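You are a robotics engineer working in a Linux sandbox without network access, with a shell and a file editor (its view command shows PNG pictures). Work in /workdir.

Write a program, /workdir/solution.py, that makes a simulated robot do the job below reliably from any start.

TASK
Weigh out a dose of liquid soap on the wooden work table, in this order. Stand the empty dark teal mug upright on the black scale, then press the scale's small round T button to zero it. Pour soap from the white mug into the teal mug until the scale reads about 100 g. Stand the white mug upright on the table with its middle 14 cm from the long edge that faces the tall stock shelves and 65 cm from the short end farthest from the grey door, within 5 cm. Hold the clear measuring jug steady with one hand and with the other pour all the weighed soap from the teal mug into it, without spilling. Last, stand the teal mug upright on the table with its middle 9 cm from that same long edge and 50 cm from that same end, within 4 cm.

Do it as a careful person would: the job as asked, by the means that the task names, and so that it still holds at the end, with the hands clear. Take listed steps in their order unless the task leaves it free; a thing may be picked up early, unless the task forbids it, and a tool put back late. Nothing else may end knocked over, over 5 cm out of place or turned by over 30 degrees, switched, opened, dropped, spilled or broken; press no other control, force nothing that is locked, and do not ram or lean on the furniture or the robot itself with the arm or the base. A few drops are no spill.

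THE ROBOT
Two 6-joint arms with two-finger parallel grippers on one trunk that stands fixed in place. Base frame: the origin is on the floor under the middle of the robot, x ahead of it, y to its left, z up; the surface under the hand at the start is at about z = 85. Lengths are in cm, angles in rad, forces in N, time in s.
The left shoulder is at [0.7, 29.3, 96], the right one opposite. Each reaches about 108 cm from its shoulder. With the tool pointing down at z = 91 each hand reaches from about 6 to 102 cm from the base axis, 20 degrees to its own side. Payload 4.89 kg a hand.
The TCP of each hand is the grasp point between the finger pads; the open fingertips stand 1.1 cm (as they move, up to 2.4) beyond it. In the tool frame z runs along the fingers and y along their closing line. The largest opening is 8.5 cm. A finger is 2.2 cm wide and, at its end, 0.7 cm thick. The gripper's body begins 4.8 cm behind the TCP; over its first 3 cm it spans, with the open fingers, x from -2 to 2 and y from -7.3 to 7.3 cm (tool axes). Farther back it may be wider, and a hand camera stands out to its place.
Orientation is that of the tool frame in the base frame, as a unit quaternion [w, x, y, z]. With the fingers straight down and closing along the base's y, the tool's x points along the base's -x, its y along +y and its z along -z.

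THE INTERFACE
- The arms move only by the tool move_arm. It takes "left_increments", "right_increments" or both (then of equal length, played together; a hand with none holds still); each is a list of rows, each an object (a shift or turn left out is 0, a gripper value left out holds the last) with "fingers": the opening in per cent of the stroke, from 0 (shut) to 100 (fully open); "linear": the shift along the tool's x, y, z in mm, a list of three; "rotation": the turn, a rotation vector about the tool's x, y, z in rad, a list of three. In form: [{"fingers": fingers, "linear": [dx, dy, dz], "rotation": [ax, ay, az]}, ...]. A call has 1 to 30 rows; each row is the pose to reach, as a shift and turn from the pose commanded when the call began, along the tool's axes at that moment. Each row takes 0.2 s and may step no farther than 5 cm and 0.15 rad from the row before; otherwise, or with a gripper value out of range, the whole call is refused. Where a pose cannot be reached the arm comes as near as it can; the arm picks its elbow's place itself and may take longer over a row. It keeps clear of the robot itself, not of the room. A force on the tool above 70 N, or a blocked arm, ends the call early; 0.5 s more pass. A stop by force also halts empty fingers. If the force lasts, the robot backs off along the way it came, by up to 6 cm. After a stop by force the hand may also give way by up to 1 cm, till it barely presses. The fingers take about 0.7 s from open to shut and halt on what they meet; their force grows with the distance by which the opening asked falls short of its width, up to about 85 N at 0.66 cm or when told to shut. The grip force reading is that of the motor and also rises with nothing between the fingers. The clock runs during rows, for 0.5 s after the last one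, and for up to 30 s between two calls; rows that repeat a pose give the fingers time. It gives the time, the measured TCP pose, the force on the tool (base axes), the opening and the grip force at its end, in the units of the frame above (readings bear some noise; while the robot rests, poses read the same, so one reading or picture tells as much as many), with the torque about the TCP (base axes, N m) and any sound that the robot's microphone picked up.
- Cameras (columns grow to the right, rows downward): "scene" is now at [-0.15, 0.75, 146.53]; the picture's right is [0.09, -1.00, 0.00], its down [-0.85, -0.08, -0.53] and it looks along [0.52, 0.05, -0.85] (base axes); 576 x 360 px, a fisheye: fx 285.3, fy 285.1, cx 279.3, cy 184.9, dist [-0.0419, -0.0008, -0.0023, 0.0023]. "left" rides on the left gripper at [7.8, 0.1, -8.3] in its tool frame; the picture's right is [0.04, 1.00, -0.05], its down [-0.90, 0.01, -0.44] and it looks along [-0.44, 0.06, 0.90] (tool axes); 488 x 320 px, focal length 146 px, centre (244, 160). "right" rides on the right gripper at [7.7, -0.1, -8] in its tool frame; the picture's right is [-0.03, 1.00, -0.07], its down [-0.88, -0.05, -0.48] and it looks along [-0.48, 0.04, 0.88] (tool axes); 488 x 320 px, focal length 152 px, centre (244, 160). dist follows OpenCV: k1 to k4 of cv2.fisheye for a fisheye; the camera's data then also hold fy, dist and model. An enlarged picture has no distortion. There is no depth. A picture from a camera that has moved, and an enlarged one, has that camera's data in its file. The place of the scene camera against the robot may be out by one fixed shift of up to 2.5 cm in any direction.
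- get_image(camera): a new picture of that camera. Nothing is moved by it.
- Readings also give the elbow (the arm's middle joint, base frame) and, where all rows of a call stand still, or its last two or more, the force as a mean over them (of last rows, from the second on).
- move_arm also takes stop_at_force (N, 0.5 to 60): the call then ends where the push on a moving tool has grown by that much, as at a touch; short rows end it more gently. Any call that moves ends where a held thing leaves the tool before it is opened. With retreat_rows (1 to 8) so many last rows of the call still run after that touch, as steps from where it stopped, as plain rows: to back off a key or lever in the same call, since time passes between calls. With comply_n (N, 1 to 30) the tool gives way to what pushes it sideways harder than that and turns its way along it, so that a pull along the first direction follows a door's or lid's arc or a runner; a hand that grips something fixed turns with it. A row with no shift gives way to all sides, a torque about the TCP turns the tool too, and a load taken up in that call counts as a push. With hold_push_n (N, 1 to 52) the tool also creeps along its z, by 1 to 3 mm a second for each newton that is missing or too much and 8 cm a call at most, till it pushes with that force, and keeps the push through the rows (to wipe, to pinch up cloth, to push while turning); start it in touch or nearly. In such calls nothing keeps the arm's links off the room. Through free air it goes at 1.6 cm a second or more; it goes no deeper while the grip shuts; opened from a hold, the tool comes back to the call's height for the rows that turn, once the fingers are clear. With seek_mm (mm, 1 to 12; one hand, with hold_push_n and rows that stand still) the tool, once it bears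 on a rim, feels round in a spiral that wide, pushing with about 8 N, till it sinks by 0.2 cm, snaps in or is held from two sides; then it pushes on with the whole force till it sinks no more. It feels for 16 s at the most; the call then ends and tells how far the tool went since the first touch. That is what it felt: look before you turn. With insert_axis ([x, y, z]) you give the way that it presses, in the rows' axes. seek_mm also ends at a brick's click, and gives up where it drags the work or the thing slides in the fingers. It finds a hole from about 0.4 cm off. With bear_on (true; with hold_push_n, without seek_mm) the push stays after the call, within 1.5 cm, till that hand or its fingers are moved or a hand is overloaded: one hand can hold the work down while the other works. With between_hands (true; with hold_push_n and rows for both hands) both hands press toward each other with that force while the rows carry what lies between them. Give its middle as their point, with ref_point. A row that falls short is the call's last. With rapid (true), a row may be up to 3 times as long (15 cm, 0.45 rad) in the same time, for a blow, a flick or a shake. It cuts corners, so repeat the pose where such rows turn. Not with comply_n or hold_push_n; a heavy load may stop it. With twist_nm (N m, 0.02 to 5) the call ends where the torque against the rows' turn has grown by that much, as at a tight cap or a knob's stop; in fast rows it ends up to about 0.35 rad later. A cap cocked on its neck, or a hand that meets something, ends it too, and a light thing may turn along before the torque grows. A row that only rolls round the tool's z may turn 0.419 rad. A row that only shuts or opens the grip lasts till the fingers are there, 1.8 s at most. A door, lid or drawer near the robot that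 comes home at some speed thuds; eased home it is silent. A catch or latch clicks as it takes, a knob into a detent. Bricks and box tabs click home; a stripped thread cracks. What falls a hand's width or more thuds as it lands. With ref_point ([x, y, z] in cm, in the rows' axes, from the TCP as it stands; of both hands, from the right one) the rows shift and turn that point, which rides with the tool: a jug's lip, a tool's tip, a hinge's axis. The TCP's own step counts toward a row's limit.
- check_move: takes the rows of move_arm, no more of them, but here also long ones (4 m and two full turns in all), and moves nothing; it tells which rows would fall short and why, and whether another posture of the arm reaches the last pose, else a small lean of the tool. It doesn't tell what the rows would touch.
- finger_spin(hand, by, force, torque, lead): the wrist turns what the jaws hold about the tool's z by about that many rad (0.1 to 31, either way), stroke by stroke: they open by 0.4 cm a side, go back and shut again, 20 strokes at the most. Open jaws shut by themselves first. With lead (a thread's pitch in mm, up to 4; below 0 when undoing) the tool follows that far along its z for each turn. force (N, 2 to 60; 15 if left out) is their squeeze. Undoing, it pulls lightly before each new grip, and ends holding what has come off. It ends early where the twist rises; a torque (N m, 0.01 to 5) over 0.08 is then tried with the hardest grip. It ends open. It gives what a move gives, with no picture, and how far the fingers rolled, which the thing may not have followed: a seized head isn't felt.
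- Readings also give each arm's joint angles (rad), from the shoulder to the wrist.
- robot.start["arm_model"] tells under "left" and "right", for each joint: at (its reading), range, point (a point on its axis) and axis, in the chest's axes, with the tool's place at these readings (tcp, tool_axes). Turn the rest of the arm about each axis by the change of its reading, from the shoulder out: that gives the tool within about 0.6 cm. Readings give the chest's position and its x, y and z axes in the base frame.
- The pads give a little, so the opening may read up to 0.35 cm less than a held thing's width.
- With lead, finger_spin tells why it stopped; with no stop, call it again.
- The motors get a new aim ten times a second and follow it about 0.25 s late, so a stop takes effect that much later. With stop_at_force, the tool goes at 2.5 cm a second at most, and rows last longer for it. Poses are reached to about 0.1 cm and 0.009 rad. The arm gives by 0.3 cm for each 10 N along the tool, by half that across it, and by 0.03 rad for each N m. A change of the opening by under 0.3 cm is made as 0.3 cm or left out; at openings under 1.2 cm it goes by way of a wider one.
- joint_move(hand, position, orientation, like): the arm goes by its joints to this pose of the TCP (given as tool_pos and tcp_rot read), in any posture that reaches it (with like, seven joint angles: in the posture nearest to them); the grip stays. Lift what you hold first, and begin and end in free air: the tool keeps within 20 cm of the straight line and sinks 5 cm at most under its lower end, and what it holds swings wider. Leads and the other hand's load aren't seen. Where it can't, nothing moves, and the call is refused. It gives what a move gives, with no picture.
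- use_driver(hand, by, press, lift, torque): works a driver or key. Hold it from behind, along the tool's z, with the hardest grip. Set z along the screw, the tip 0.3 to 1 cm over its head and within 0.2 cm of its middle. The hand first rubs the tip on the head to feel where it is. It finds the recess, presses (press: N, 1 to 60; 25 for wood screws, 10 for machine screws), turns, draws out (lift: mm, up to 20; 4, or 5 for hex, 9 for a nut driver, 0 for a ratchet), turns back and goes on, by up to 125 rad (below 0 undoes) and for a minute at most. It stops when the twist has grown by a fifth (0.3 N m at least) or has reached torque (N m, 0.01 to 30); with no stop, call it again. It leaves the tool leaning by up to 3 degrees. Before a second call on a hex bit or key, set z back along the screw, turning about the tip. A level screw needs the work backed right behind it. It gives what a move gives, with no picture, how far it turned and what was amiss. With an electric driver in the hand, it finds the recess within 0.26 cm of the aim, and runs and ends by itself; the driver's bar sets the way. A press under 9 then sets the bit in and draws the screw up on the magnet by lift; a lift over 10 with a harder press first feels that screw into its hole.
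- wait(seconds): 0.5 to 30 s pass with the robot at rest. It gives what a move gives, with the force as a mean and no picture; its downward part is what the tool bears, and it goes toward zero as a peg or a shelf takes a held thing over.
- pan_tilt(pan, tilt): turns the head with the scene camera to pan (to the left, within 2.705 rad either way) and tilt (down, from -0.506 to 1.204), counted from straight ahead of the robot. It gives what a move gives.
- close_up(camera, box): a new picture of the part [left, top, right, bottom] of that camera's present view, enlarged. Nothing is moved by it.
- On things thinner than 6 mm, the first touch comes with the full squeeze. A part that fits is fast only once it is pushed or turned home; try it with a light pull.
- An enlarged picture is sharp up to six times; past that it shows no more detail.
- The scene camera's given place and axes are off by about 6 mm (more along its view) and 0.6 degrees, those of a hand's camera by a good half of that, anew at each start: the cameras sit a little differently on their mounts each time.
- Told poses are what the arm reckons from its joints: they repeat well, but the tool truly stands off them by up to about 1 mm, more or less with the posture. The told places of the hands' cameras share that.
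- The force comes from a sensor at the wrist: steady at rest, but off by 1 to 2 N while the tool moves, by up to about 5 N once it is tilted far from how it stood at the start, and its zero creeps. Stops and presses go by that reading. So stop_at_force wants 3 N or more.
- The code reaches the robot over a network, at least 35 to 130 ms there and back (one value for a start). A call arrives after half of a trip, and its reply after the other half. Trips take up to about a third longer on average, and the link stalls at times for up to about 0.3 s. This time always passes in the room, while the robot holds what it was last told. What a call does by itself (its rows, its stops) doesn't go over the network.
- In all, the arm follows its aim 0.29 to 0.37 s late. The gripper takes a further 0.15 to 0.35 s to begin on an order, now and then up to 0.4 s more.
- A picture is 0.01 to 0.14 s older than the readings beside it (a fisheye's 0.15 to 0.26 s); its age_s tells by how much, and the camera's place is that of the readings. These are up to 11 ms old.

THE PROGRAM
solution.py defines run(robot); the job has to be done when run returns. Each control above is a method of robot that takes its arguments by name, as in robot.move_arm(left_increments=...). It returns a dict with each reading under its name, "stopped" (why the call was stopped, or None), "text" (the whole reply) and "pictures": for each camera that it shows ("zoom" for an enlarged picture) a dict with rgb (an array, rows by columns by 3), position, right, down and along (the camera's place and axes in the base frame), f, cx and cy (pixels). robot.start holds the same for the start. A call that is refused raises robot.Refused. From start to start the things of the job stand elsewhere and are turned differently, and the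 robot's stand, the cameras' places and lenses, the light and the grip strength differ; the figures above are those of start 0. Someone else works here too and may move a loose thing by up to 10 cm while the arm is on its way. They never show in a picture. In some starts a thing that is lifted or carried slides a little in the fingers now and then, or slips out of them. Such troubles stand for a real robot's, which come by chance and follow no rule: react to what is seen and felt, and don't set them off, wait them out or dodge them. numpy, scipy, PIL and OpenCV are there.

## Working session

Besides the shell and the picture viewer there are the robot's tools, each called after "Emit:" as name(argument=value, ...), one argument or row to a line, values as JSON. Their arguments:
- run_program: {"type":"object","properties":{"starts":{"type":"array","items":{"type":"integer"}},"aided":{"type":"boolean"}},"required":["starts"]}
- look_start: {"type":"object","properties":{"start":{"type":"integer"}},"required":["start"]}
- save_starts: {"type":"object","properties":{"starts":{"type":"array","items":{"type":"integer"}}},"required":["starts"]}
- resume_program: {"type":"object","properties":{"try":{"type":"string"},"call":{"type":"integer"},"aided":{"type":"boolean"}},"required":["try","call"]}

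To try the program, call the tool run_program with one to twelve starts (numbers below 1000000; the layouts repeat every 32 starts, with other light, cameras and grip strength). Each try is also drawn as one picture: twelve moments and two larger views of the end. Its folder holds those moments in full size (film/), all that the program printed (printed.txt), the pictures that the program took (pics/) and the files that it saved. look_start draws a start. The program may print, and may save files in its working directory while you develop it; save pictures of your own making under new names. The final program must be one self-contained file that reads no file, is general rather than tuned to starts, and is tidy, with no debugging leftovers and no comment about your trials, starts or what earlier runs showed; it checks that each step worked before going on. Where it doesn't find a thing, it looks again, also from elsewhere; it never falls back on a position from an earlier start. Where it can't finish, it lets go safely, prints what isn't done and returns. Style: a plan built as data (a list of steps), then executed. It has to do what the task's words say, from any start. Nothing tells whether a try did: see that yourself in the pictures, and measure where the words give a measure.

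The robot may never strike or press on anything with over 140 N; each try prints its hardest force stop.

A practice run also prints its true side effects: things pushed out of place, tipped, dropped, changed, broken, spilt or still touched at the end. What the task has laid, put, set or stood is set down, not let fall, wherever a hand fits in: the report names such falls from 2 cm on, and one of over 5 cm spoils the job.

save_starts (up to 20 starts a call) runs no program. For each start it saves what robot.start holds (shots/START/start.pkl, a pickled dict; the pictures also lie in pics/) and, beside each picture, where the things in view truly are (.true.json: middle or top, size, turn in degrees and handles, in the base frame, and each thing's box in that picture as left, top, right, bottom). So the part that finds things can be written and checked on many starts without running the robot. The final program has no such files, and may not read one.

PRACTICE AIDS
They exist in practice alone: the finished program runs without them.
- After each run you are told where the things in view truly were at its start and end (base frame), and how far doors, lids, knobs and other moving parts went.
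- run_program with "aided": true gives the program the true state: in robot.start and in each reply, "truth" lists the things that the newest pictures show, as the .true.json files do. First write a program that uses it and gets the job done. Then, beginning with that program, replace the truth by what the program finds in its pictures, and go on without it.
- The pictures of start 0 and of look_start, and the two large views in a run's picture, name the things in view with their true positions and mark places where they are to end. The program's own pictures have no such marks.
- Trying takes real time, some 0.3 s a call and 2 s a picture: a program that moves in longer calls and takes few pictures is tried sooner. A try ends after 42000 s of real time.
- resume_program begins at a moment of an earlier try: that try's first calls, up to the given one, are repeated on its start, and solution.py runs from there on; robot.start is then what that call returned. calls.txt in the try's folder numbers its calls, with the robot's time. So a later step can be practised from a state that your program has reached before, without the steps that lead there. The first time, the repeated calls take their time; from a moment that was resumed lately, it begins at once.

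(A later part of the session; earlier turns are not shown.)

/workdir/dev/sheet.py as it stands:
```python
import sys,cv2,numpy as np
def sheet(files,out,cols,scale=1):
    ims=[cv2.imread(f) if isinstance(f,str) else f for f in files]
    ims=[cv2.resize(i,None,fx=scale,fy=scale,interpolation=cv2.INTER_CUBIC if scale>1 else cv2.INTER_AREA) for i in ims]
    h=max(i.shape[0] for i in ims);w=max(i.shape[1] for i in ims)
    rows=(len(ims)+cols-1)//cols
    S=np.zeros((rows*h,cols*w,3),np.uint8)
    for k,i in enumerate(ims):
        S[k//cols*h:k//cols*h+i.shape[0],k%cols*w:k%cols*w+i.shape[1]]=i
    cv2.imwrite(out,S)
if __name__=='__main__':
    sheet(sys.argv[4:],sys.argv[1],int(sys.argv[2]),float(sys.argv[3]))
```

```bash
cd /workdir && ls . dev dev/parts dev/exp runs && cat dev/parts/00_head.py dev/parts/10_geometry.py dev/parts/20_view.py
```

```text
.:
dev
pics
runs
shots
solution.py
start0

dev:
exp
glyphs.py
ink.pkl
lib.py
logsheet.py
parts
sheet.py
survey.pkl
t_find.py
truth.py

dev/exp:
base.py
e1.py
e2.py
e3.py
e4.py

dev/parts:
00_head.py
10_geometry.py
20_view.py
30_find.py

runs:
002_start1
003_start0
004_start0
005_start0
006_start0
007_start1
007_start2
007_start3
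007_start4
007_start5
007_start6
007_start7
007_start8
"""Weigh out 100 g of liquid soap and pour it into the measuring jug.

Lengths are in cm, in the base frame. Angles are in rad unless written with DEG.
A pose is a 4x4 matrix; most helpers also take whole arrays of angles or poses.
The job is the list PLAN at the end of the file.
"""
import base64
import itertools
import math
import zlib
from dataclasses import dataclass

import cv2
import numpy as np
from scipy import ndimage, optimize
from scipy.spatial.transform import Rotation

DEG = math.pi / 180
UP = np.array([0.0, 0.0, 1.0])
HANDS = ("left", "right")
OTHER = {"left": "right", "right": "left"}

# Shapes of the things. A mug's or the jug's place is the middle of its rim.
MUG_HEIGHT, MUG_RIM, MUG_BORE, MUG_FOOT = 9.8, 3.55, 3.3, 3.05
JUG_HEIGHT, JUG_RIM, JUG_FOOT, JUG_SPOUT = 14.5, 5.9, 4.9, 7.2
# The scale's frame lies in the middle of its top, with x along the line of digits.
SCALE_SIZE, SCALE_HEIGHT = (16.8, 21.9), 1.8
PAN = np.array([0.0, 1.8, 0.0])
BUTTON = np.array([5.5, -8.6, 0.25])
DISPLAY, DISPLAY_SIZE = np.array([0.0, -8.55, 0.1]), (6.0, 2.4)
TABLE_TOP, TABLE_WIDTH = 85.0, 70.0


class Trouble(Exception):
    """A step cannot be finished."""


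# ---------------------------------------------------------------- geometry

def vec(*parts):
    return np.stack(np.broadcast_arrays(*parts), -1).astype(float)


def heading(yaw):
    return vec(np.cos(yaw), np.sin(yaw), 0)


def wrap(angle):
    return (angle + math.pi) % (2 * math.pi) - math.pi


def length(vectors):
    return np.linalg.norm(vectors, axis=-1)


def apart(a, b):
    """Distance in the horizontal plane."""
    return length((a - b)[..., :2])


def shift(offset):
    offset = np.asarray(offset, float)
    pose = np.tile(np.eye(4), offset.shape[:-1] + (1, 1))
    pose[..., :3, 3] = offset
    return pose


def turn(axis, angle):
    i, j = {"x": (1, 2), "y": (2, 0), "z": (0, 1)}[axis]
    pose = np.tile(np.eye(4), np.shape(angle) + (1, 1))
    pose[..., i, i] = pose[..., j, j] = np.cos(angle)
    pose[..., j, i] = np.sin(angle)
    pose[..., i, j] = -np.sin(angle)
    return pose


def place(pose, points):
    """Points given in the frame of a pose, in the frame outside it."""
    points = np.asarray(points, float)
    flat = points.reshape(-1, 3) @ np.swapaxes(pose[..., :3, :3], -1, -2) + pose[..., None, :3, 3]
    return flat.reshape(pose.shape[:-2] + points.shape)


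def rotvec(pose):
    return Rotation.from_matrix(pose[..., :3, :3]).as_rotvec()


LEVEL_TOOL = np.array([[0.0, 0, 1, 0], [0, -1, 0, 0], [1, 0, 0, 0], [0, 0, 0, 1]])


def tool_pose(point, yaw, pitch, roll=0.0):
    """Fingers toward yaw, pitched down; without roll the camera is on top."""
    return shift(point) @ turn("z", yaw) @ turn("y", pitch) @ LEVEL_TOOL @ turn("z", roll)


def blend(a, b, share):
    """The pose that lies a share of the way from a to b."""
    share = np.asarray(share, float)[..., None]
    pose = shift(a[..., :3, 3] + share * (b[..., :3, 3] - a[..., :3, 3]))
    pose[..., :3, :3] = a[..., :3, :3] @ Rotation.from_rotvec(share * rotvec(np.linalg.inv(a) @ b)).as_matrix()
    return pose


def line(a, b, count=8):
    return blend(a, b, np.linspace(0, 1, count))


def paced(path, step, swing):
    """Rows along a path, at most step cm and swing rad apart, easing in and out."""
    moves = np.linalg.inv(path[:-1]) @ path[1:]
    effort = np.hypot(length(moves[:, :3, 3]) / step, length(rotvec(moves)) / swing) + 1e-9
    marks = np.concatenate([[0], np.cumsum(effort)])
    for count in itertools.count(1):
        rows = np.arange(1, count + 1)
        speeds = np.minimum(1, np.minimum(rows, rows[::-1]) / 3)
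        if speeds.sum() >= marks[-1]:
            break
    where = np.interp(np.cumsum(speeds) / speeds.sum() * marks[-1], marks, np.arange(len(path)))
    index = np.minimum(where.astype(int), len(path) - 2)
    return blend(path[index], path[index + 1], where - index)


def grid(*ranges):
    """All combinations of the values, one combination a row."""
    return np.stack(np.meshgrid(*ranges, indexing="ij"), -1).reshape(-1, len(ranges)).astype(float)


def around(middle, reach, step):
    return middle + np.arange(-reach, reach + step / 2, step)


# ---------------------------------------------------------------- pictures

def sample(image, pixels):
    """Bilinear values of an image at an array of (column, row); zero outside it."""
    flat = np.clip(pixels, -9, 9999).reshape(-1, 2).astype(np.float32)
    sheet = np.pad(flat, ((0, -len(flat) % 1024), (0, 0))).reshape(-1, 1024, 2)
    values = cv2.remap(image, sheet, None, cv2.INTER_LINEAR).reshape((-1,) + image.shape[2:])
    return values[:len(flat)].reshape(pixels.shape[:-1] + image.shape[2:])


def blur(image, sigma):
    return cv2.GaussianBlur(image, (0, 0), float(sigma))


class View:
    """One picture with its camera; correction is added to the camera's told place."""

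    def __init__(self, picture, correction=0.0):
        self.picture = picture
        self.eye = np.asarray(picture["position"], float) + correction
        self.axes = np.array([picture["right"], picture["down"], picture["along"]], float)
        self.image = np.asarray(picture["rgb"], np.float32)
        self.size = np.array(self.image.shape[1::-1])
        self.tones = np.log(blur(self.image, 0.9) + 20)
        self.fields = {}

    def project(self, points):
        lens = self.picture
        local = (points - self.eye) @ self.axes.T
        if lens.get("model") == "fisheye":
            radius = length(local[..., :2]) + 1e-9
            angle = np.arctan2(radius, local[..., 2])
            factor = angle * np.polyval(list(lens["dist"])[::-1] + [1], angle ** 2) / radius
        else:
            factor = 1 / np.maximum(local[..., 2], 1e-3)
        focal = [lens["f"], lens.get("fy", lens["f"])]
        return local[..., :2] * factor[..., None] * focal + [lens["cx"] - 0.5, lens["cy"] - 0.5]

    def shows(self, points):
        pixels = self.project(points)
        return ((pixels > 1) & (pixels < self.size - 2)).all(-1)

    def pixels_per_cm(self, point):
        return length(self.project(point + self.axes[0]) - self.project(point))

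    def onto(self, points, height):
        """Where the rays through the points meet a level plane."""
        rays = points - self.eye
        return self.eye + rays * ((height - self.eye[2]) / np.minimum(rays[..., 2:], -1e-3))

    def tone(self, points):
        """Log of red, green and blue at the points."""
        return sample(self.tones, self.project(points))

    def hue(self, points):
        """Log ratios red/green and green/blue at the points."""
        return -np.diff(self.tone(points), axis=-1)

    def field(self, sigma, signed):
        """Edge directions, each as long as the edge is distinct, smeared over sigma pixels.

        A signed field points to the brighter side; the other holds doubled angles.
        """
        key = (round(2 * math.log2(np.clip(sigma, 0.7, 16))), signed)
        if key not in self.fields:
            down, right = np.gradient(self.tones, axis=(0, 1))
            if signed:
                field = np.dstack([right[..., 0], down[..., 0]])
                field /= length(field)[..., None] + 0.05
            else:
                field = np.dstack([(right ** 2 - down ** 2).sum(-1), (2 * right * down).sum(-1)])
                strength = np.sqrt((right ** 2 + down ** 2).sum(-1))[..., None]
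                field /= (strength + 0.035) ** 2
            self.fields[key] = blur(field, 2 ** (key[0] / 2))
        return self.fields[key]

    def match(self, outline, slack, signed=False):
        """How well an outline (..., segments, 2, 3) lies on edges, give or take slack cm.

        A signed outline has the brighter side on its left, seen from the camera.
        """
        ends = self.project(outline)
        run = ends[..., 1, :] - ends[..., 0, :]
        x, y = np.moveaxis(run / (length(run)[..., None] + 1e-9), -1, 0)
        expected = vec(y, -x) if signed else vec(y * y - x * x, -2 * x * y)
        sigma = slack * self.pixels_per_cm(outline.reshape(-1, 3).mean(0))
        found = sample(self.field(sigma, signed), ends.mean(-2))
        return (found * expected).sum(-1).mean(-1)


def segments(points):
    """The pieces of a chain of points."""
    return np.stack([points[..., :-1, :], points[..., 1:, :]], -2)


def chain(corners, pieces):
    corners = np.asarray(corners, float)
    return np.concatenate([segments(np.linspace(a, b, pieces + 1)) for a, b in zip(corners, corners[1:])])


def ring(radius, height, pieces=32, start=0.0, span=2 * math.pi):
    return segments(np.reshape(radius, (-1, 1)) * heading(start + np.linspace(0, span, pieces + 1)) + height * UP)


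def climb(score, start, steps, slacks):
    """Refine parameters by maximising score(parameters, slack) with less and less slack."""
    best, steps = np.asarray(start, float), np.asarray(steps, float)
    simplex = np.vstack([np.zeros(len(best)), np.eye(len(best))])
    for slack in slacks:
        result = optimize.minimize(lambda x: -score(best + x * steps * slack, slack), simplex[0], method="Nelder-Mead",
                                   options={"initial_simplex": simplex, "xatol": 0.05, "fatol": 1e-4})
        best = best + result.x * steps * slack
    return best, -result.fun
```

```bash
cd /workdir && cat dev/parts/30_find.py
```

```text
# ---------------------------------------------------------------- finding things

def mean_match(views, outline, slack, signed=False):
    return np.mean([view.match(outline, slack, signed) for view in views], 0)


def camera_correction(shots):
    """The error of a hand camera's told place (tool axes), from (view, tool pose) pairs of the open pads."""
    pad = chain([(-1.1, 4.38, -2.4), (-1.1, 4.38, 1.1), (1.1, 4.38, 1.1), (1.1, 4.38, -2.4)], 10)
    pads = np.concatenate([pad, pad[:, ::-1] * [1, -1, 1]])

    def score(errors, slack):
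        return np.mean([view.match(place(tool, pads - errors[..., None, None, :]), slack, True)
                        for view, tool in shots], 0)

    trials = grid(*[around(0, 1.35, 0.15)] * 3)
    return climb(score, trials[score(trials, 0.15).argmax()], [1, 1, 1], (0.12, 0.06))


def table_pose(x, y, z, yaw):
    """The table's frame: origin at its near corner on the shelves' side, x along the long edge."""
    return shift(vec(x, y, z)) @ turn("z", yaw)


TABLE_SIDE = chain([(90, 0, -0.2), (1, 0, -0.2)], 60)


def find_table(views):
    """The table's frame and the quality of the fit, from views that look down on its near end."""
    side, end = TABLE_SIDE, chain([(0, -1, -0.2), (0, -55, -0.2)], 40)

    def wooden(edge, inward, poses):
        points = edge.mean(1)
        contrast = [np.clip(view.tone(place(poses, points + inward)) - view.tone(place(poses, points - inward)),
                            -0.6, 0.6)[..., 0].mean(-1) for view in views]
        return np.mean(contrast, 0) + mean_match(views, place(poses, edge), 1.0, True)

    trials = grid([30], around(15, 30, 1), [TABLE_TOP], around(0, 15, 1) * DEG)
    _, y, z, yaw = trials[wooden(side, [0, -2, 0], table_pose(*trials.T)).argmax()]
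    trials = np.array([(30 + run, y + run * math.tan(yaw), z, yaw) for run in around(3, 17, 0.5)])
    first = trials[wooden(end, [2, 0, 0], table_pose(*trials.T)).argmax()]
    both = np.concatenate([side, end])
    best, quality = climb(lambda p, slack: mean_match(views, place(table_pose(*p), both), slack, True),
                          first, [1, 1, 1, 0.02], (1.2, 0.6, 0.3))
    return table_pose(*best), quality


def rectangle(size, pieces, trim=0.0):
    """An anticlockwise outline about the origin, without the last trim cm of each side."""
    corners = np.array([(-1, -1, 0), (1, -1, 0), (1, 1, 0), (-1, 1, 0), (-1, -1, 0)]) * vec(*size, 0) / 2
    return np.concatenate([chain([a + np.sign(b - a) * trim, b - np.sign(b - a) * trim], pieces)
                           for a, b in zip(corners, corners[1:])])


DISPLAY_OUTLINE = rectangle(DISPLAY_SIZE, 7, 0.2) + DISPLAY


def scale_outline(scale, eye):
    """The display and those edges of the scale's top that hide their own shadow, in the scale's frame."""
    edges = rectangle(SCALE_SIZE, 14, 2.0)[:, ::-1]
    outward = np.cross(UP, edges[:, 1] - edges[:, 0])
    sight = place(np.linalg.inv(scale), eye) - edges[:, 0]
    facing = (outward * sight).sum(-1) / (length(outward) * length(sight))
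    return np.concatenate([edges[facing < 0.1], DISPLAY_OUTLINE])


def fit_scale(views, guess, reach):
    """The scale's frame near a guess, and the quality of the fit."""
    def pose(p):
        return guess @ shift(vec(p[..., 0], p[..., 1], 0)) @ turn("z", p[..., 2])

    def score(p, slack):
        return np.mean([view.match(place(pose(p), scale_outline(guess, view.eye)), slack, True) for view in views], 0)

    trials = grid(around(0, reach, 1), around(0, reach, 1), around(0, min(4 * reach, 40), 4) * DEG)
    best, quality = climb(score, trials[score(trials, 0.7).argmax()], [1, 1, 0.1], (0.6, 0.3, 0.12))
    return pose(best), quality


def table_spots(table, step, height, far=85):
    """Points at a height over the near part of the table."""
    return place(table, grid(np.arange(2, far, step), -np.arange(2, TABLE_WIDTH - 12, step), [height]))


def find_scale(views, table):
    spots = table_spots(table, 1.5, SCALE_HEIGHT)
    patch = grid(around(0, 7, 2), around(0, 8, 2), [0])
    darkness = sum(view.tone(spots[:, None] + patch).max(-1).mean(-1) + 9 * ~view.shows(spots[:, None] + patch).all(-1)
                   for view in views)
    guess = table @ turn("z", math.pi)
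    guess[:3, 3] = spots[darkness.argmin()]
    return fit_scale(views, guess, 7)


def cup_outline(pose, eye, rims, foot, height):
    """Rim, flanks and the visible foot of a tapered cup whose rim lies at pose, seen from eye."""
    local = place(np.linalg.inv(pose), eye)
    distance, slope = length(local[..., :2]), (rims[0] - foot) / height
    half = np.arccos(np.clip((rims[0] + slope * local[..., 2]) / (distance + 1e-9), -1, 0.999))[..., None]
    toward = np.arctan2(local[..., 1], local[..., 0])[..., None]
    depths = np.linspace(0.5, height - 0.3, 11)
    parts = [segments(heading(toward + side * half) * (rims[0] - slope * depths)[:, None] - depths[:, None] * UP)
             for side in (-1, 1)]
    parts.append(segments(foot * heading(toward + half * np.linspace(-1, 1, 7)) - height * UP))
    rings = np.concatenate([ring(radius, 0, 48 // len(rims)) for radius in rims])
    parts.append(np.broadcast_to(rings, pose.shape[:-2] + rings.shape))
    local = np.concatenate(parts, -3)
    return local @ np.swapaxes(pose[..., None, :3, :3], -1, -2) + pose[..., None, None, :3, 3]


def mug_outline(pose, eye):
    return cup_outline(pose, eye, (MUG_RIM, MUG_BORE), MUG_FOOT, MUG_HEIGHT)


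def mug_match(views, pose, slack):
    return np.mean([view.match(mug_outline(pose, view.eye), slack) for view in views], 0)


def wood_hue(view, table):
    spots = table_spots(table, 2, 0)
    spots = spots[view.shows(spots)]
    hues = view.hue(spots)
    warm = (hues.min(-1) > 0.05) & (view.tone(spots)[:, 0] > 4.5)
    return np.median(hues[warm], 0) if warm.any() else np.array([0.25, 0.25])


def mug_colour(view, name, rims, wood):
    """The share of a mug, upright at these places, that has the named mug's colour."""
    body = np.concatenate([ring(2.4, -depth, 8)[:, 0] for depth in (0, 2, 4, 6)])
    points = rims[..., None, :] + body
    red_green, green_blue = np.moveaxis(view.hue(points) - wood, -1, 0)
    if name == "teal":
        alike = (red_green < -0.5) & (green_blue > -0.45)
    else:
        alike = (red_green > -0.42) & (red_green < -0.06) & (green_blue > -0.48) & (green_blue < -0.06)
        alike &= view.tone(points)[..., 1] > 4.1
    return (alike & view.shows(points)).mean(-1)


def find_mug(views, name, table, spots):
    """The best of these places for an upright mug, refined, and the quality of the fit."""
    woods = [wood_hue(view, table) for view in views]

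    def colour(rims):
        return np.mean([mug_colour(view, name, rims, wood) for view, wood in zip(views, woods)], 0)

    spots = spots[np.argsort(-colour(spots))[:1200]]
    merit = mug_match(views, shift(spots), 0.5) * np.minimum(colour(spots), 0.7)
    found = []
    for _ in range(3):
        first = spots[merit.argmax()]
        merit[apart(spots, first) < 3] = -1
        flat, quality = climb(lambda p, slack: mug_match(views, shift(first + vec(*p, 0)), slack),
                              [0, 0], [1, 1], (0.5, 0.25))
        rim = first + vec(*flat, 0)
        found.append((rim, quality * min(colour(rim) / 0.6, 1)))
    return max(found, key=lambda item: item[1])


HANDLE_EDGE = [(6.2, 0, -1.0), (8.3, 0, -0.9), (9.2, 0, -2.0), (9.3, 0, -4.0), (9.1, 0, -7.0), (8.8, 0, -10.0)]


def jug_body(pose, eye):
    return cup_outline(pose, eye, (JUG_RIM,), JUG_FOOT, JUG_HEIGHT)


def jug_marks(pose, eye):
    """The outline of the rim with its spout and of the handle, which points along the pose's x."""
    angles = np.linspace(-math.pi, math.pi, 61)
    rim = segments(heading(angles + math.pi) * (JUG_RIM + (JUG_SPOUT - JUG_RIM) * np.exp(-(angles / 0.3) ** 2))[:, None])
    spine = chain(HANDLE_EDGE, 3)
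    along = spine[:, 1] - spine[:, 0]
    thin = np.cross(along / length(along)[:, None], [0, 1, 0]) * 0.6
    wide = np.array([0, 1.05, 0])
    normal = np.cross(along, place(np.linalg.inv(pose), eye)[..., None, :] - spine.mean(1))
    a, b = (normal * thin).sum(-1, keepdims=True), (normal * wide).sum(-1, keepdims=True)
    bulge = ((a * thin + b * wide) / (np.hypot(a, b) + 1e-9))[..., None, :]
    local = np.concatenate([np.broadcast_to(rim, pose.shape[:-2] + rim.shape), spine + bulge, spine - bulge], -3)
    return local @ np.swapaxes(pose[..., None, :3, :3], -1, -2) + pose[..., None, None, :3, 3]


def spot_jug(views, spots):
    merit = np.mean([view.match(jug_body(shift(spots), view.eye), 0.45) for view in views], 0)
    return spots[merit.argmax()]


def fit_jug(views, rim):
    """The jug's frame (at its rim, x toward the handle) near a place, and the quality of the fit."""
    def pose(p):
        return shift(rim + vec(p[..., 0], p[..., 1], 0)) @ turn("z", p[..., 2])

    def score(p, slack):
        return np.mean([view.match(jug_marks(pose(p), view.eye), slack)
                        + 0.4 * view.match(jug_body(pose(p), view.eye)[..., :26, :, :], slack) for view in views], 0) / 1.4

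    trials = grid(around(0, 1.2, 0.4), around(0, 1.2, 0.4), np.arange(-180, 180, 4) * DEG)
    best, quality = climb(score, trials[score(trials, 0.25).argmax()], [1, 1, 0.15], (0.25, 0.12))
    return pose(best), quality


def head_correction(view, table, scale, rims):
    """The error of the scene camera's told place, from things that the hand cameras have located."""
    edges = np.concatenate([place(scale, scale_outline(scale, view.eye)), place(table, TABLE_SIDE[::2])])

    def score(errors, slack):
        moved = errors[..., None, None, :]
        return (2 * view.match(edges - moved, slack, True)
                + sum(view.match(mug_outline(shift(rim), view.eye) - moved, slack) for rim in rims)
                - 0.002 * (errors ** 2).sum(-1))

    trials = grid(around(0, 5, 0.5), around(0, 5, 0.5), around(0, 3, 1.5))
    return climb(score, trials[score(trials, 0.5).argmax()], [1, 1, 2], (0.5, 0.25, 0.15))


def posts(pose, rows):
    """Upright cylinders (x, y, radius, bottom, top) given in the frame of a pose, in the base frame."""
    rows = np.array(rows, float)
    rows[:, :2] = place(pose, rows[:, :3] * [1, 1, 0])[:, :2]
    rows[:, 3:] += pose[2, 3]
    return rows


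def find_softener(views, table):
    """The bulk of the tall water softener, found by its white base plate."""
    spots = place(table, grid(np.arange(10, 85, 1.5), -np.arange(25, TABLE_WIDTH - 6, 1.5), [1]))
    patch = spots[:, None] + grid(around(0, 5, 2), around(0, 8, 2), [0])
    whiteness = sum(view.tone(patch).min(-1).mean(-1) for view in views)
    guess = table.copy()
    guess[:3, 3] = spots[whiteness.argmax()]

    def pose(p):
        return guess @ shift(vec(p[..., 0], p[..., 1], 0)) @ turn("z", p[..., 2])

    trials = grid(around(0, 5, 0.7), around(0, 6, 0.7), around(0, 36, 3) * DEG)
    merit = mean_match(views, place(pose(trials), rectangle((14, 22), 8, 1)), 0.6)
    bulk = [(0, -5.3, 3.2, 0, 24), (0, -5.3, 5.2, 22, 33), (0, 1, 2.2, 19, 23), (0, 4.2, 2.8, 19, 24), (0, 6, 2, 16, 22)]
    return posts(pose(trials[merit.argmax()]), bulk), merit.max()


def find_vivid(views, table, red_green, green_blue, girth, levels, radius, height):
    """The bulk of a small red or orange thing, found by ranges of its hue against the wood's."""
    spots = table_spots(table, 0.8, 0)
    body, air = (np.concatenate([ring(size, level, 8)[:, 0] for level in levels]) for size in (girth, girth + 3.5))
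    points = spots[:, None] + np.array([body, air])[:, None]
    low, high = np.transpose([red_green, green_blue])
    shares = []
    for view in views:
        offset = view.hue(points) - wood_hue(view, table)
        shares.append((((offset > low) & (offset < high)).all(-1) & view.shows(points)).mean(-1))
    inside, outside = np.moveaxis(shares, 1, 0)
    merit = np.mean(np.sqrt(np.maximum(inside - outside, 0)), 0) ** 2
    return posts(shift(spots[merit.argmax()]), [(0, 0, radius, 0, height)]), merit.max()


def find_bystanders(views, table):
    """The bulk of the softener, the cream jar and the shampoo bottle, which the arms have to avoid."""
    found = [find_softener(views, table),
             find_vivid(views, table, (0.45, 2.5), (-0.5, -0.08), 2.2, [4.6], 3.2, 5.8),
             find_vivid(views, table, (0.22, 2.5), (-0.05, 1.5), 0.9, [1.5, 3, 4.5, 5.5], 2.4, 9.5)]
    return np.concatenate([np.empty((0, 5))] + [bulk for bulk, quality in found if quality > 0.1])
```

```bash
cd /workdir && cat dev/exp/base.py dev/lib.py dev/t_find.py dev/glyphs.py dev/logsheet.py
```

```text
import math, pickle
import numpy as np, cv2
from scipy.spatial.transform import Rotation
UP=np.array([0,0,1.0])
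def turn(v): return Rotation.from_rotvec(np.asarray(v,float)).as_matrix()
def rotvec(R): return Rotation.from_matrix(R).as_rotvec()
def rx(a): return turn([a,0,0])
def ry(a): return turn([0,a,0])
def rz(a): return turn([0,0,a])
def pose(p,R):
    T=np.eye(4);T[:3,:3]=R;T[:3,3]=p;return T
DOWN=np.diag([-1.,1,-1]); M=np.diag([1.,-1,1,1])
BASE=np.array([6,-42,96.]); L1,L2,D4,D5,D6=42.5,39.2,13.4,10.0,24.2
LO=np.array([-2.967,-1.658,0.035,-1.152,-2.967,-3.054]);HI=np.array([2.967,1.955,2.862,4.765,2.967,3.054])
def fk(hand,q):
    A=rz(q[0]); th=q[1]+q[2]-q[3]
    R=A@ry(th)@rx(np.pi/2-q[4])@rz(-q[5])@DOWN
    p=BASE+A@(ry(q[1])@[0,0,L1]+ry(q[1]+q[2])@[0,0,L2]+[0,D4,0]+ry(th)@[D5,0,0])+D6*R[:,2]
    T=pose(p,R)
    return M@T@M if hand=='left' else T
def ik(hand,T,flip=1):
    if hand=='left': T=M@T@M
    R=T[:3,:3]; w=T[:3,3]-D6*R[:,2]-BASE
    r=math.hypot(w[0],w[1]); q1=math.atan2(w[1],w[0])-math.asin(D4/r)
    B=rz(-q1)@R@DOWN; z=B[:,2]
    q5=flip*math.acos(-z[1]); th=math.atan2(flip*z[0],flip*z[2])
    C=(ry(th)@rx(np.pi/2-q5)).T@B; q6=-math.atan2(C[1,0],C[0,0])
    a=math.sqrt(r*r-D4*D4)-D5*math.cos(th); b=w[2]+D5*math.sin(th)
    c=(a*a+b*b-L1*L1-L2*L2)/(2*L1*L2)
    if abs(c)>1: return None
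    q3=math.acos(c); q2=math.atan2(a,b)-math.atan2(L2*math.sin(q3),L1+L2*c)
    q4=(q2+q3-th+1.335)%(2*np.pi)-1.335
    return np.array([q1,q2,q3,q4,q5,q6])
def aim(yaw,pitch):
    return rz(math.radians(yaw))@ry(math.radians(pitch))@np.array([[0,0,1],[0,-1,0],[1,0,0.]])
class Bot:
    def __init__(s,robot): s.r=robot; s.st=dict(robot.start); s.log=[]; s.truth={}; s.note(robot.start)
    def note(s,r):
        s.st.update(r); return r
    def T(s,h):
        w,x,y,z=s.st[h+'_tcp_rot']; return pose(s.st[h+'_tool_pos'],Rotation.from_quat([x,y,z,w]).as_matrix())
    def q(s,h): return np.delete(s.st[h+'_joint angles'],2)
    def rows(s,h,Ts,fingers=None,base=None,**kw):
        for i in range(0,len(Ts),30):
            B=np.linalg.inv(s.T(h) if base is None else base); rows=[]
            for T in Ts[i:i+30]:
                D=B@T; row={'linear':(D[:3,3]*10).tolist(),'rotation':rotvec(D[:3,:3]).tolist()}
                if fingers is not None: row['fingers']=fingers
                rows.append(row)
            base=T
            r=s.note(s.r.move_arm(**{h+'_increments':rows},**kw))
            if r['stopped']: print('STOP',r['stopped']); break
        return r
    def line(s,h,T,v=2.5,w=0.1,**kw):
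        A=s.T(h); d=T[:3,3]-A[:3,3]; rv=rotvec(T[:3,:3]@A[:3,:3].T)
        n=max(1,math.ceil(1.5*max(np.linalg.norm(d)/v,np.linalg.norm(rv)/w)))
        u=np.arange(1,n+1)/n; u=u*u*(3-2*u)
        return s.rows(h,[pose(A[:3,3]+k*d,turn(k*rv)@A[:3,:3]) for k in u],**kw)
    def joints(s,h,T,flip=1,**kw):
        a=s.q(h); b=ik(h,T,flip); assert b is not None and (b>LO).all() and (b<HI).all(),b
        P=[fk(h,a+(b-a)*k) for k in np.linspace(0,1,41)]
        m=max(max(np.linalg.norm(x[:3,3]-y[:3,3])/4,np.linalg.norm(rotvec(x[:3,:3].T@y[:3,:3]))/0.13) for x,y in zip(P,P[1:]))
        n=max(1,math.ceil(40*m))
        return s.rows(h,[fk(h,a+(b-a)*k/n) for k in range(1,n+1)],**kw)
    def pic(s,cam,tag,box=None):
        r=s.r.get_image(camera=cam) if box is None else s.r.close_up(camera=cam,box=[int(b) for b in box])
        s.note(r); p=dict(list(r['pictures'].values())[0]); p.update(tag=tag,cam=cam,st={k:v for k,v in s.st.items() if k not in('pictures','text')}); s.log.append(p); return p
    def show(s,h,tag=''):
        print(tag,s.st['time_s'],*[s.st[h+k] for k in('_tool_pos','_force','_moment','_gripper_width','_finger_force','_joint angles')])
    def save(s): pickle.dump(s.log,open('log.pkl','wb'))
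import glob,pickle,sys,os,time
sys.path.insert(0,'/workdir/dev')
from sheet import sheet
for _f in sorted(glob.glob('/workdir/dev/parts/*.py')): exec(compile(open(_f).read(),_f,'exec'))
np.set_printoptions(precision=2,suppress=True,linewidth=200)
def st_pose(st,h):
    w,x,y,z=st[h+'_tcp_rot']; T=shift(st[h+'_tool_pos']); T[:3,:3]=Rotation.from_quat([x,y,z,w]).as_matrix(); return T
def load(run): return pickle.load(open(f'/workdir/runs/{run}/log.pkl','rb'))
def pick(L,cam,tag): return [p for p in L if p['cam']==cam and p['tag']==tag][0]
def truth(L,name): return [t for t in L[-1]['st']['truth'] if t['name']==name]
def overlay(view,outline,s=2,pad=25,size=None):
    im=cv2.resize(view.image[...,::-1].astype(np.uint8),None,fx=s,fy=s,interpolation=cv2.INTER_CUBIC)
    uv=(view.project(outline.reshape(-1,2,3).mean(1))+0.5)*s
    for u,v in np.clip(uv,-99,9999): cv2.circle(im,(int(u),int(v)),1,(0,255,0),-1)
    l,t=np.clip(uv.min(0)-pad*s,0,view.size*s-20).astype(int); r,b=np.clip(uv.max(0)+pad*s,20,9999).astype(int)
    im=im[t:b,l:r]
    if size: k=size/max(im.shape[:2]); im=cv2.resize(im,None,fx=k,fy=k,interpolation=cv2.INTER_AREA)
    return np.ascontiguousarray(im)
import sys; sys.path.insert(0,'dev')
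from lib import *
ims=[]; OUT={}
for s in range(1,9):
    L=load(f'007_start{s}'); t0=time.time(); corr={}
    for h in HANDS:
        corr[h],q=camera_correction([(View(p),st_pose(p['st'],h)) for p in L if p['cam']==h and p['f']<200][:3]); print(s,h,corr[h],round(q,2),end=' ')
    V=lambda c,t:(lambda p:View(p,st_pose(p['st'],c)[:3,:3]@corr[c]))(pick(L,c,t))
    hv=[V('left','look'),V('right','lookA'),V('right','lookB'),V('left','lookB')]
    table,q=find_table(hv); t=truth(L,'work table')[0]
    print('table',place(np.linalg.inv(table),t['top']),round(wrap(rotvec(table)[2]-(t['yaw']-180)*DEG)/DEG,1),round(q,2))
    scale,q=find_scale([V('left','scale'),V('right','scale')],table); t=truth(L,'table scale')[0]
    print('  scale',scale[:3,3]-t['centre']-[0,0,.9],round(wrap(rotvec(scale)[2]-(t['yaw'])*DEG)/DEG,1),round(q,2),'btn',place(scale,BUTTON)-truth(L,'table scale tare button')[0]['handles'][0],end=' ')
    rims=[find_mug(hv,n,table,table_spots(table,.8,MUG_HEIGHT))[0] for n in('teal','white')]; cs,q=head_correction(View(pick(L,'scene','table')),table,scale,rims); print('scene',cs,round(q,2))
    S=lambda t:View(pick(L,'scene',t),cs)
    for n,t in zip(('teal','white'),truth(L,'tooth mug')):
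        print('  ',n,end=' ')
        for vs in([S('table')],hv):
            m,q=find_mug(vs,n,table,table_spots(table,.8,MUG_HEIGHT)); print(m-t['centre']-[0,0,4.9],round(q,2),end=' ')
    t=truth(L,'measuring jug')[0]; c=t['centre']-1.35*heading(t['yaw']*DEG)
    r=spot_jug([S('table')],table_spots(table,.7,JUG_HEIGHT,50)); j,q=fit_jug([S('jug')],r)
    print('\n   jug',(r-c)[:2],(j[:3,3]-c)[:2],round(wrap(rotvec(j)[2]-t['yaw']*DEG)/DEG,1),round(q,2),'t',round(time.time()-t0,1))
    cells=grid(np.arange(0,100),-np.arange(0,72),[0]).reshape(100,72,3); H=clutter_heights(hv+[S('table'),V('left','start'),V('right','start')],table,cells); ims.append(cv2.resize(cv2.applyColorMap((H[::-1]*6.5).astype(np.uint8),cv2.COLORMAP_JET),None,fx=4,fy=4,interpolation=0))
    if s==8: ims+=[cv2.resize(v.image[...,::-1].astype(np.uint8),None,fx=.8,fy=.8) for v in hv[1:3]]
    OUT[s]=dict(corr=corr,cs=cs,table=table,scale=scale,jug=j)
sheet(ims,'pics/a.png',5); pickle.dump(OUT,open('dev/survey.pkl','wb'))
import sys; sys.path.insert(0,'dev')
from lib import *
d=pickle.load(open('shots/0/start.pkl','rb')); v=View(d['pictures']['scene']); G=grid(np.arange(0,300.),np.arange(40,200.),[0])
for px in([122,178],[150,105],[75,232]): print('shelf foot',G[length(v.project(G)-px).argmin()])
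L5=load('005_start0'); L6=load('006_start0'); T=shift([66.3,0.1,86.8])@turn('z',173*DEG)
Z=[p for p in L5 if p['cam']=='left' and p['f']>200][10:26]
data=list(zip(Z,[14,19,27,30,36,39,46,49,56,59,67,71,78,82,85,87]))+list(zip(L6[:8],[88,88,89,90,90,90,95,96]))+[(L5[27],82),(load('004_start0')[6],45),(L6[18],7),(L6[22],4),(L6[26],2)]
out=[]
for p,val in data:
    v=View(p); sc=lambda q,sl:v.match(place(T@shift(vec(q[...,0],q[...,1],0)),DISPLAY_OUTLINE),sl,True); tr=grid(around(0,1,.25),around(0,1,.25)); b,_=climb(sc,tr[sc(tr,.25).argmax()],[1,1],(.2,.1))
    X,Y=np.meshgrid(np.arange(-2.99,3,.02),np.arange(1.19,-1.2,-.02)); im=sample(v.image,v.project(place(T@shift(vec(*b,0)+DISPLAY),vec(X,Y,0)))).mean(-1)
    ink=np.clip((np.percentile(im,75)-im)/(np.percentile(im,75)*0.8),0,1); out.append((val,ink))
    if p['cam']=='scene':
        m=ink[4:-4,10:-10]>.5; cols=np.flatnonzero(np.diff(m.any(0).astype(int))); print(val,(cols+11)*.02-3,1.2-(np.flatnonzero(np.diff(m[:,:150].any(1).astype(int)))+5)*.02)
pickle.dump(out,open('dev/ink.pkl','wb'))
import sys,pickle,cv2,numpy as np
sys.path.insert(0,'dev')
from sheet import sheet
L=pickle.load(open(sys.argv[1]+'/log.pkl','rb'))
idx=eval(sys.argv[4]) if len(sys.argv)>4 else range(len(L))
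ims=[]
for i in idx:
    im=np.ascontiguousarray(L[i]['rgb'][...,::-1])
    if im.shape[0]>330: im=cv2.resize(im,None,fx=min(320/im.shape[0],488/im.shape[1]),fy=min(320/im.shape[0],488/im.shape[1]),interpolation=cv2.INTER_AREA)
    cv2.putText(im,f"{i} {L[i]['tag']}",(3,14),0,0.5,(0,255,255),1); ims.append(im)
sheet(ims,'pics/a.png',int(sys.argv[2]),float(sys.argv[3]))
```

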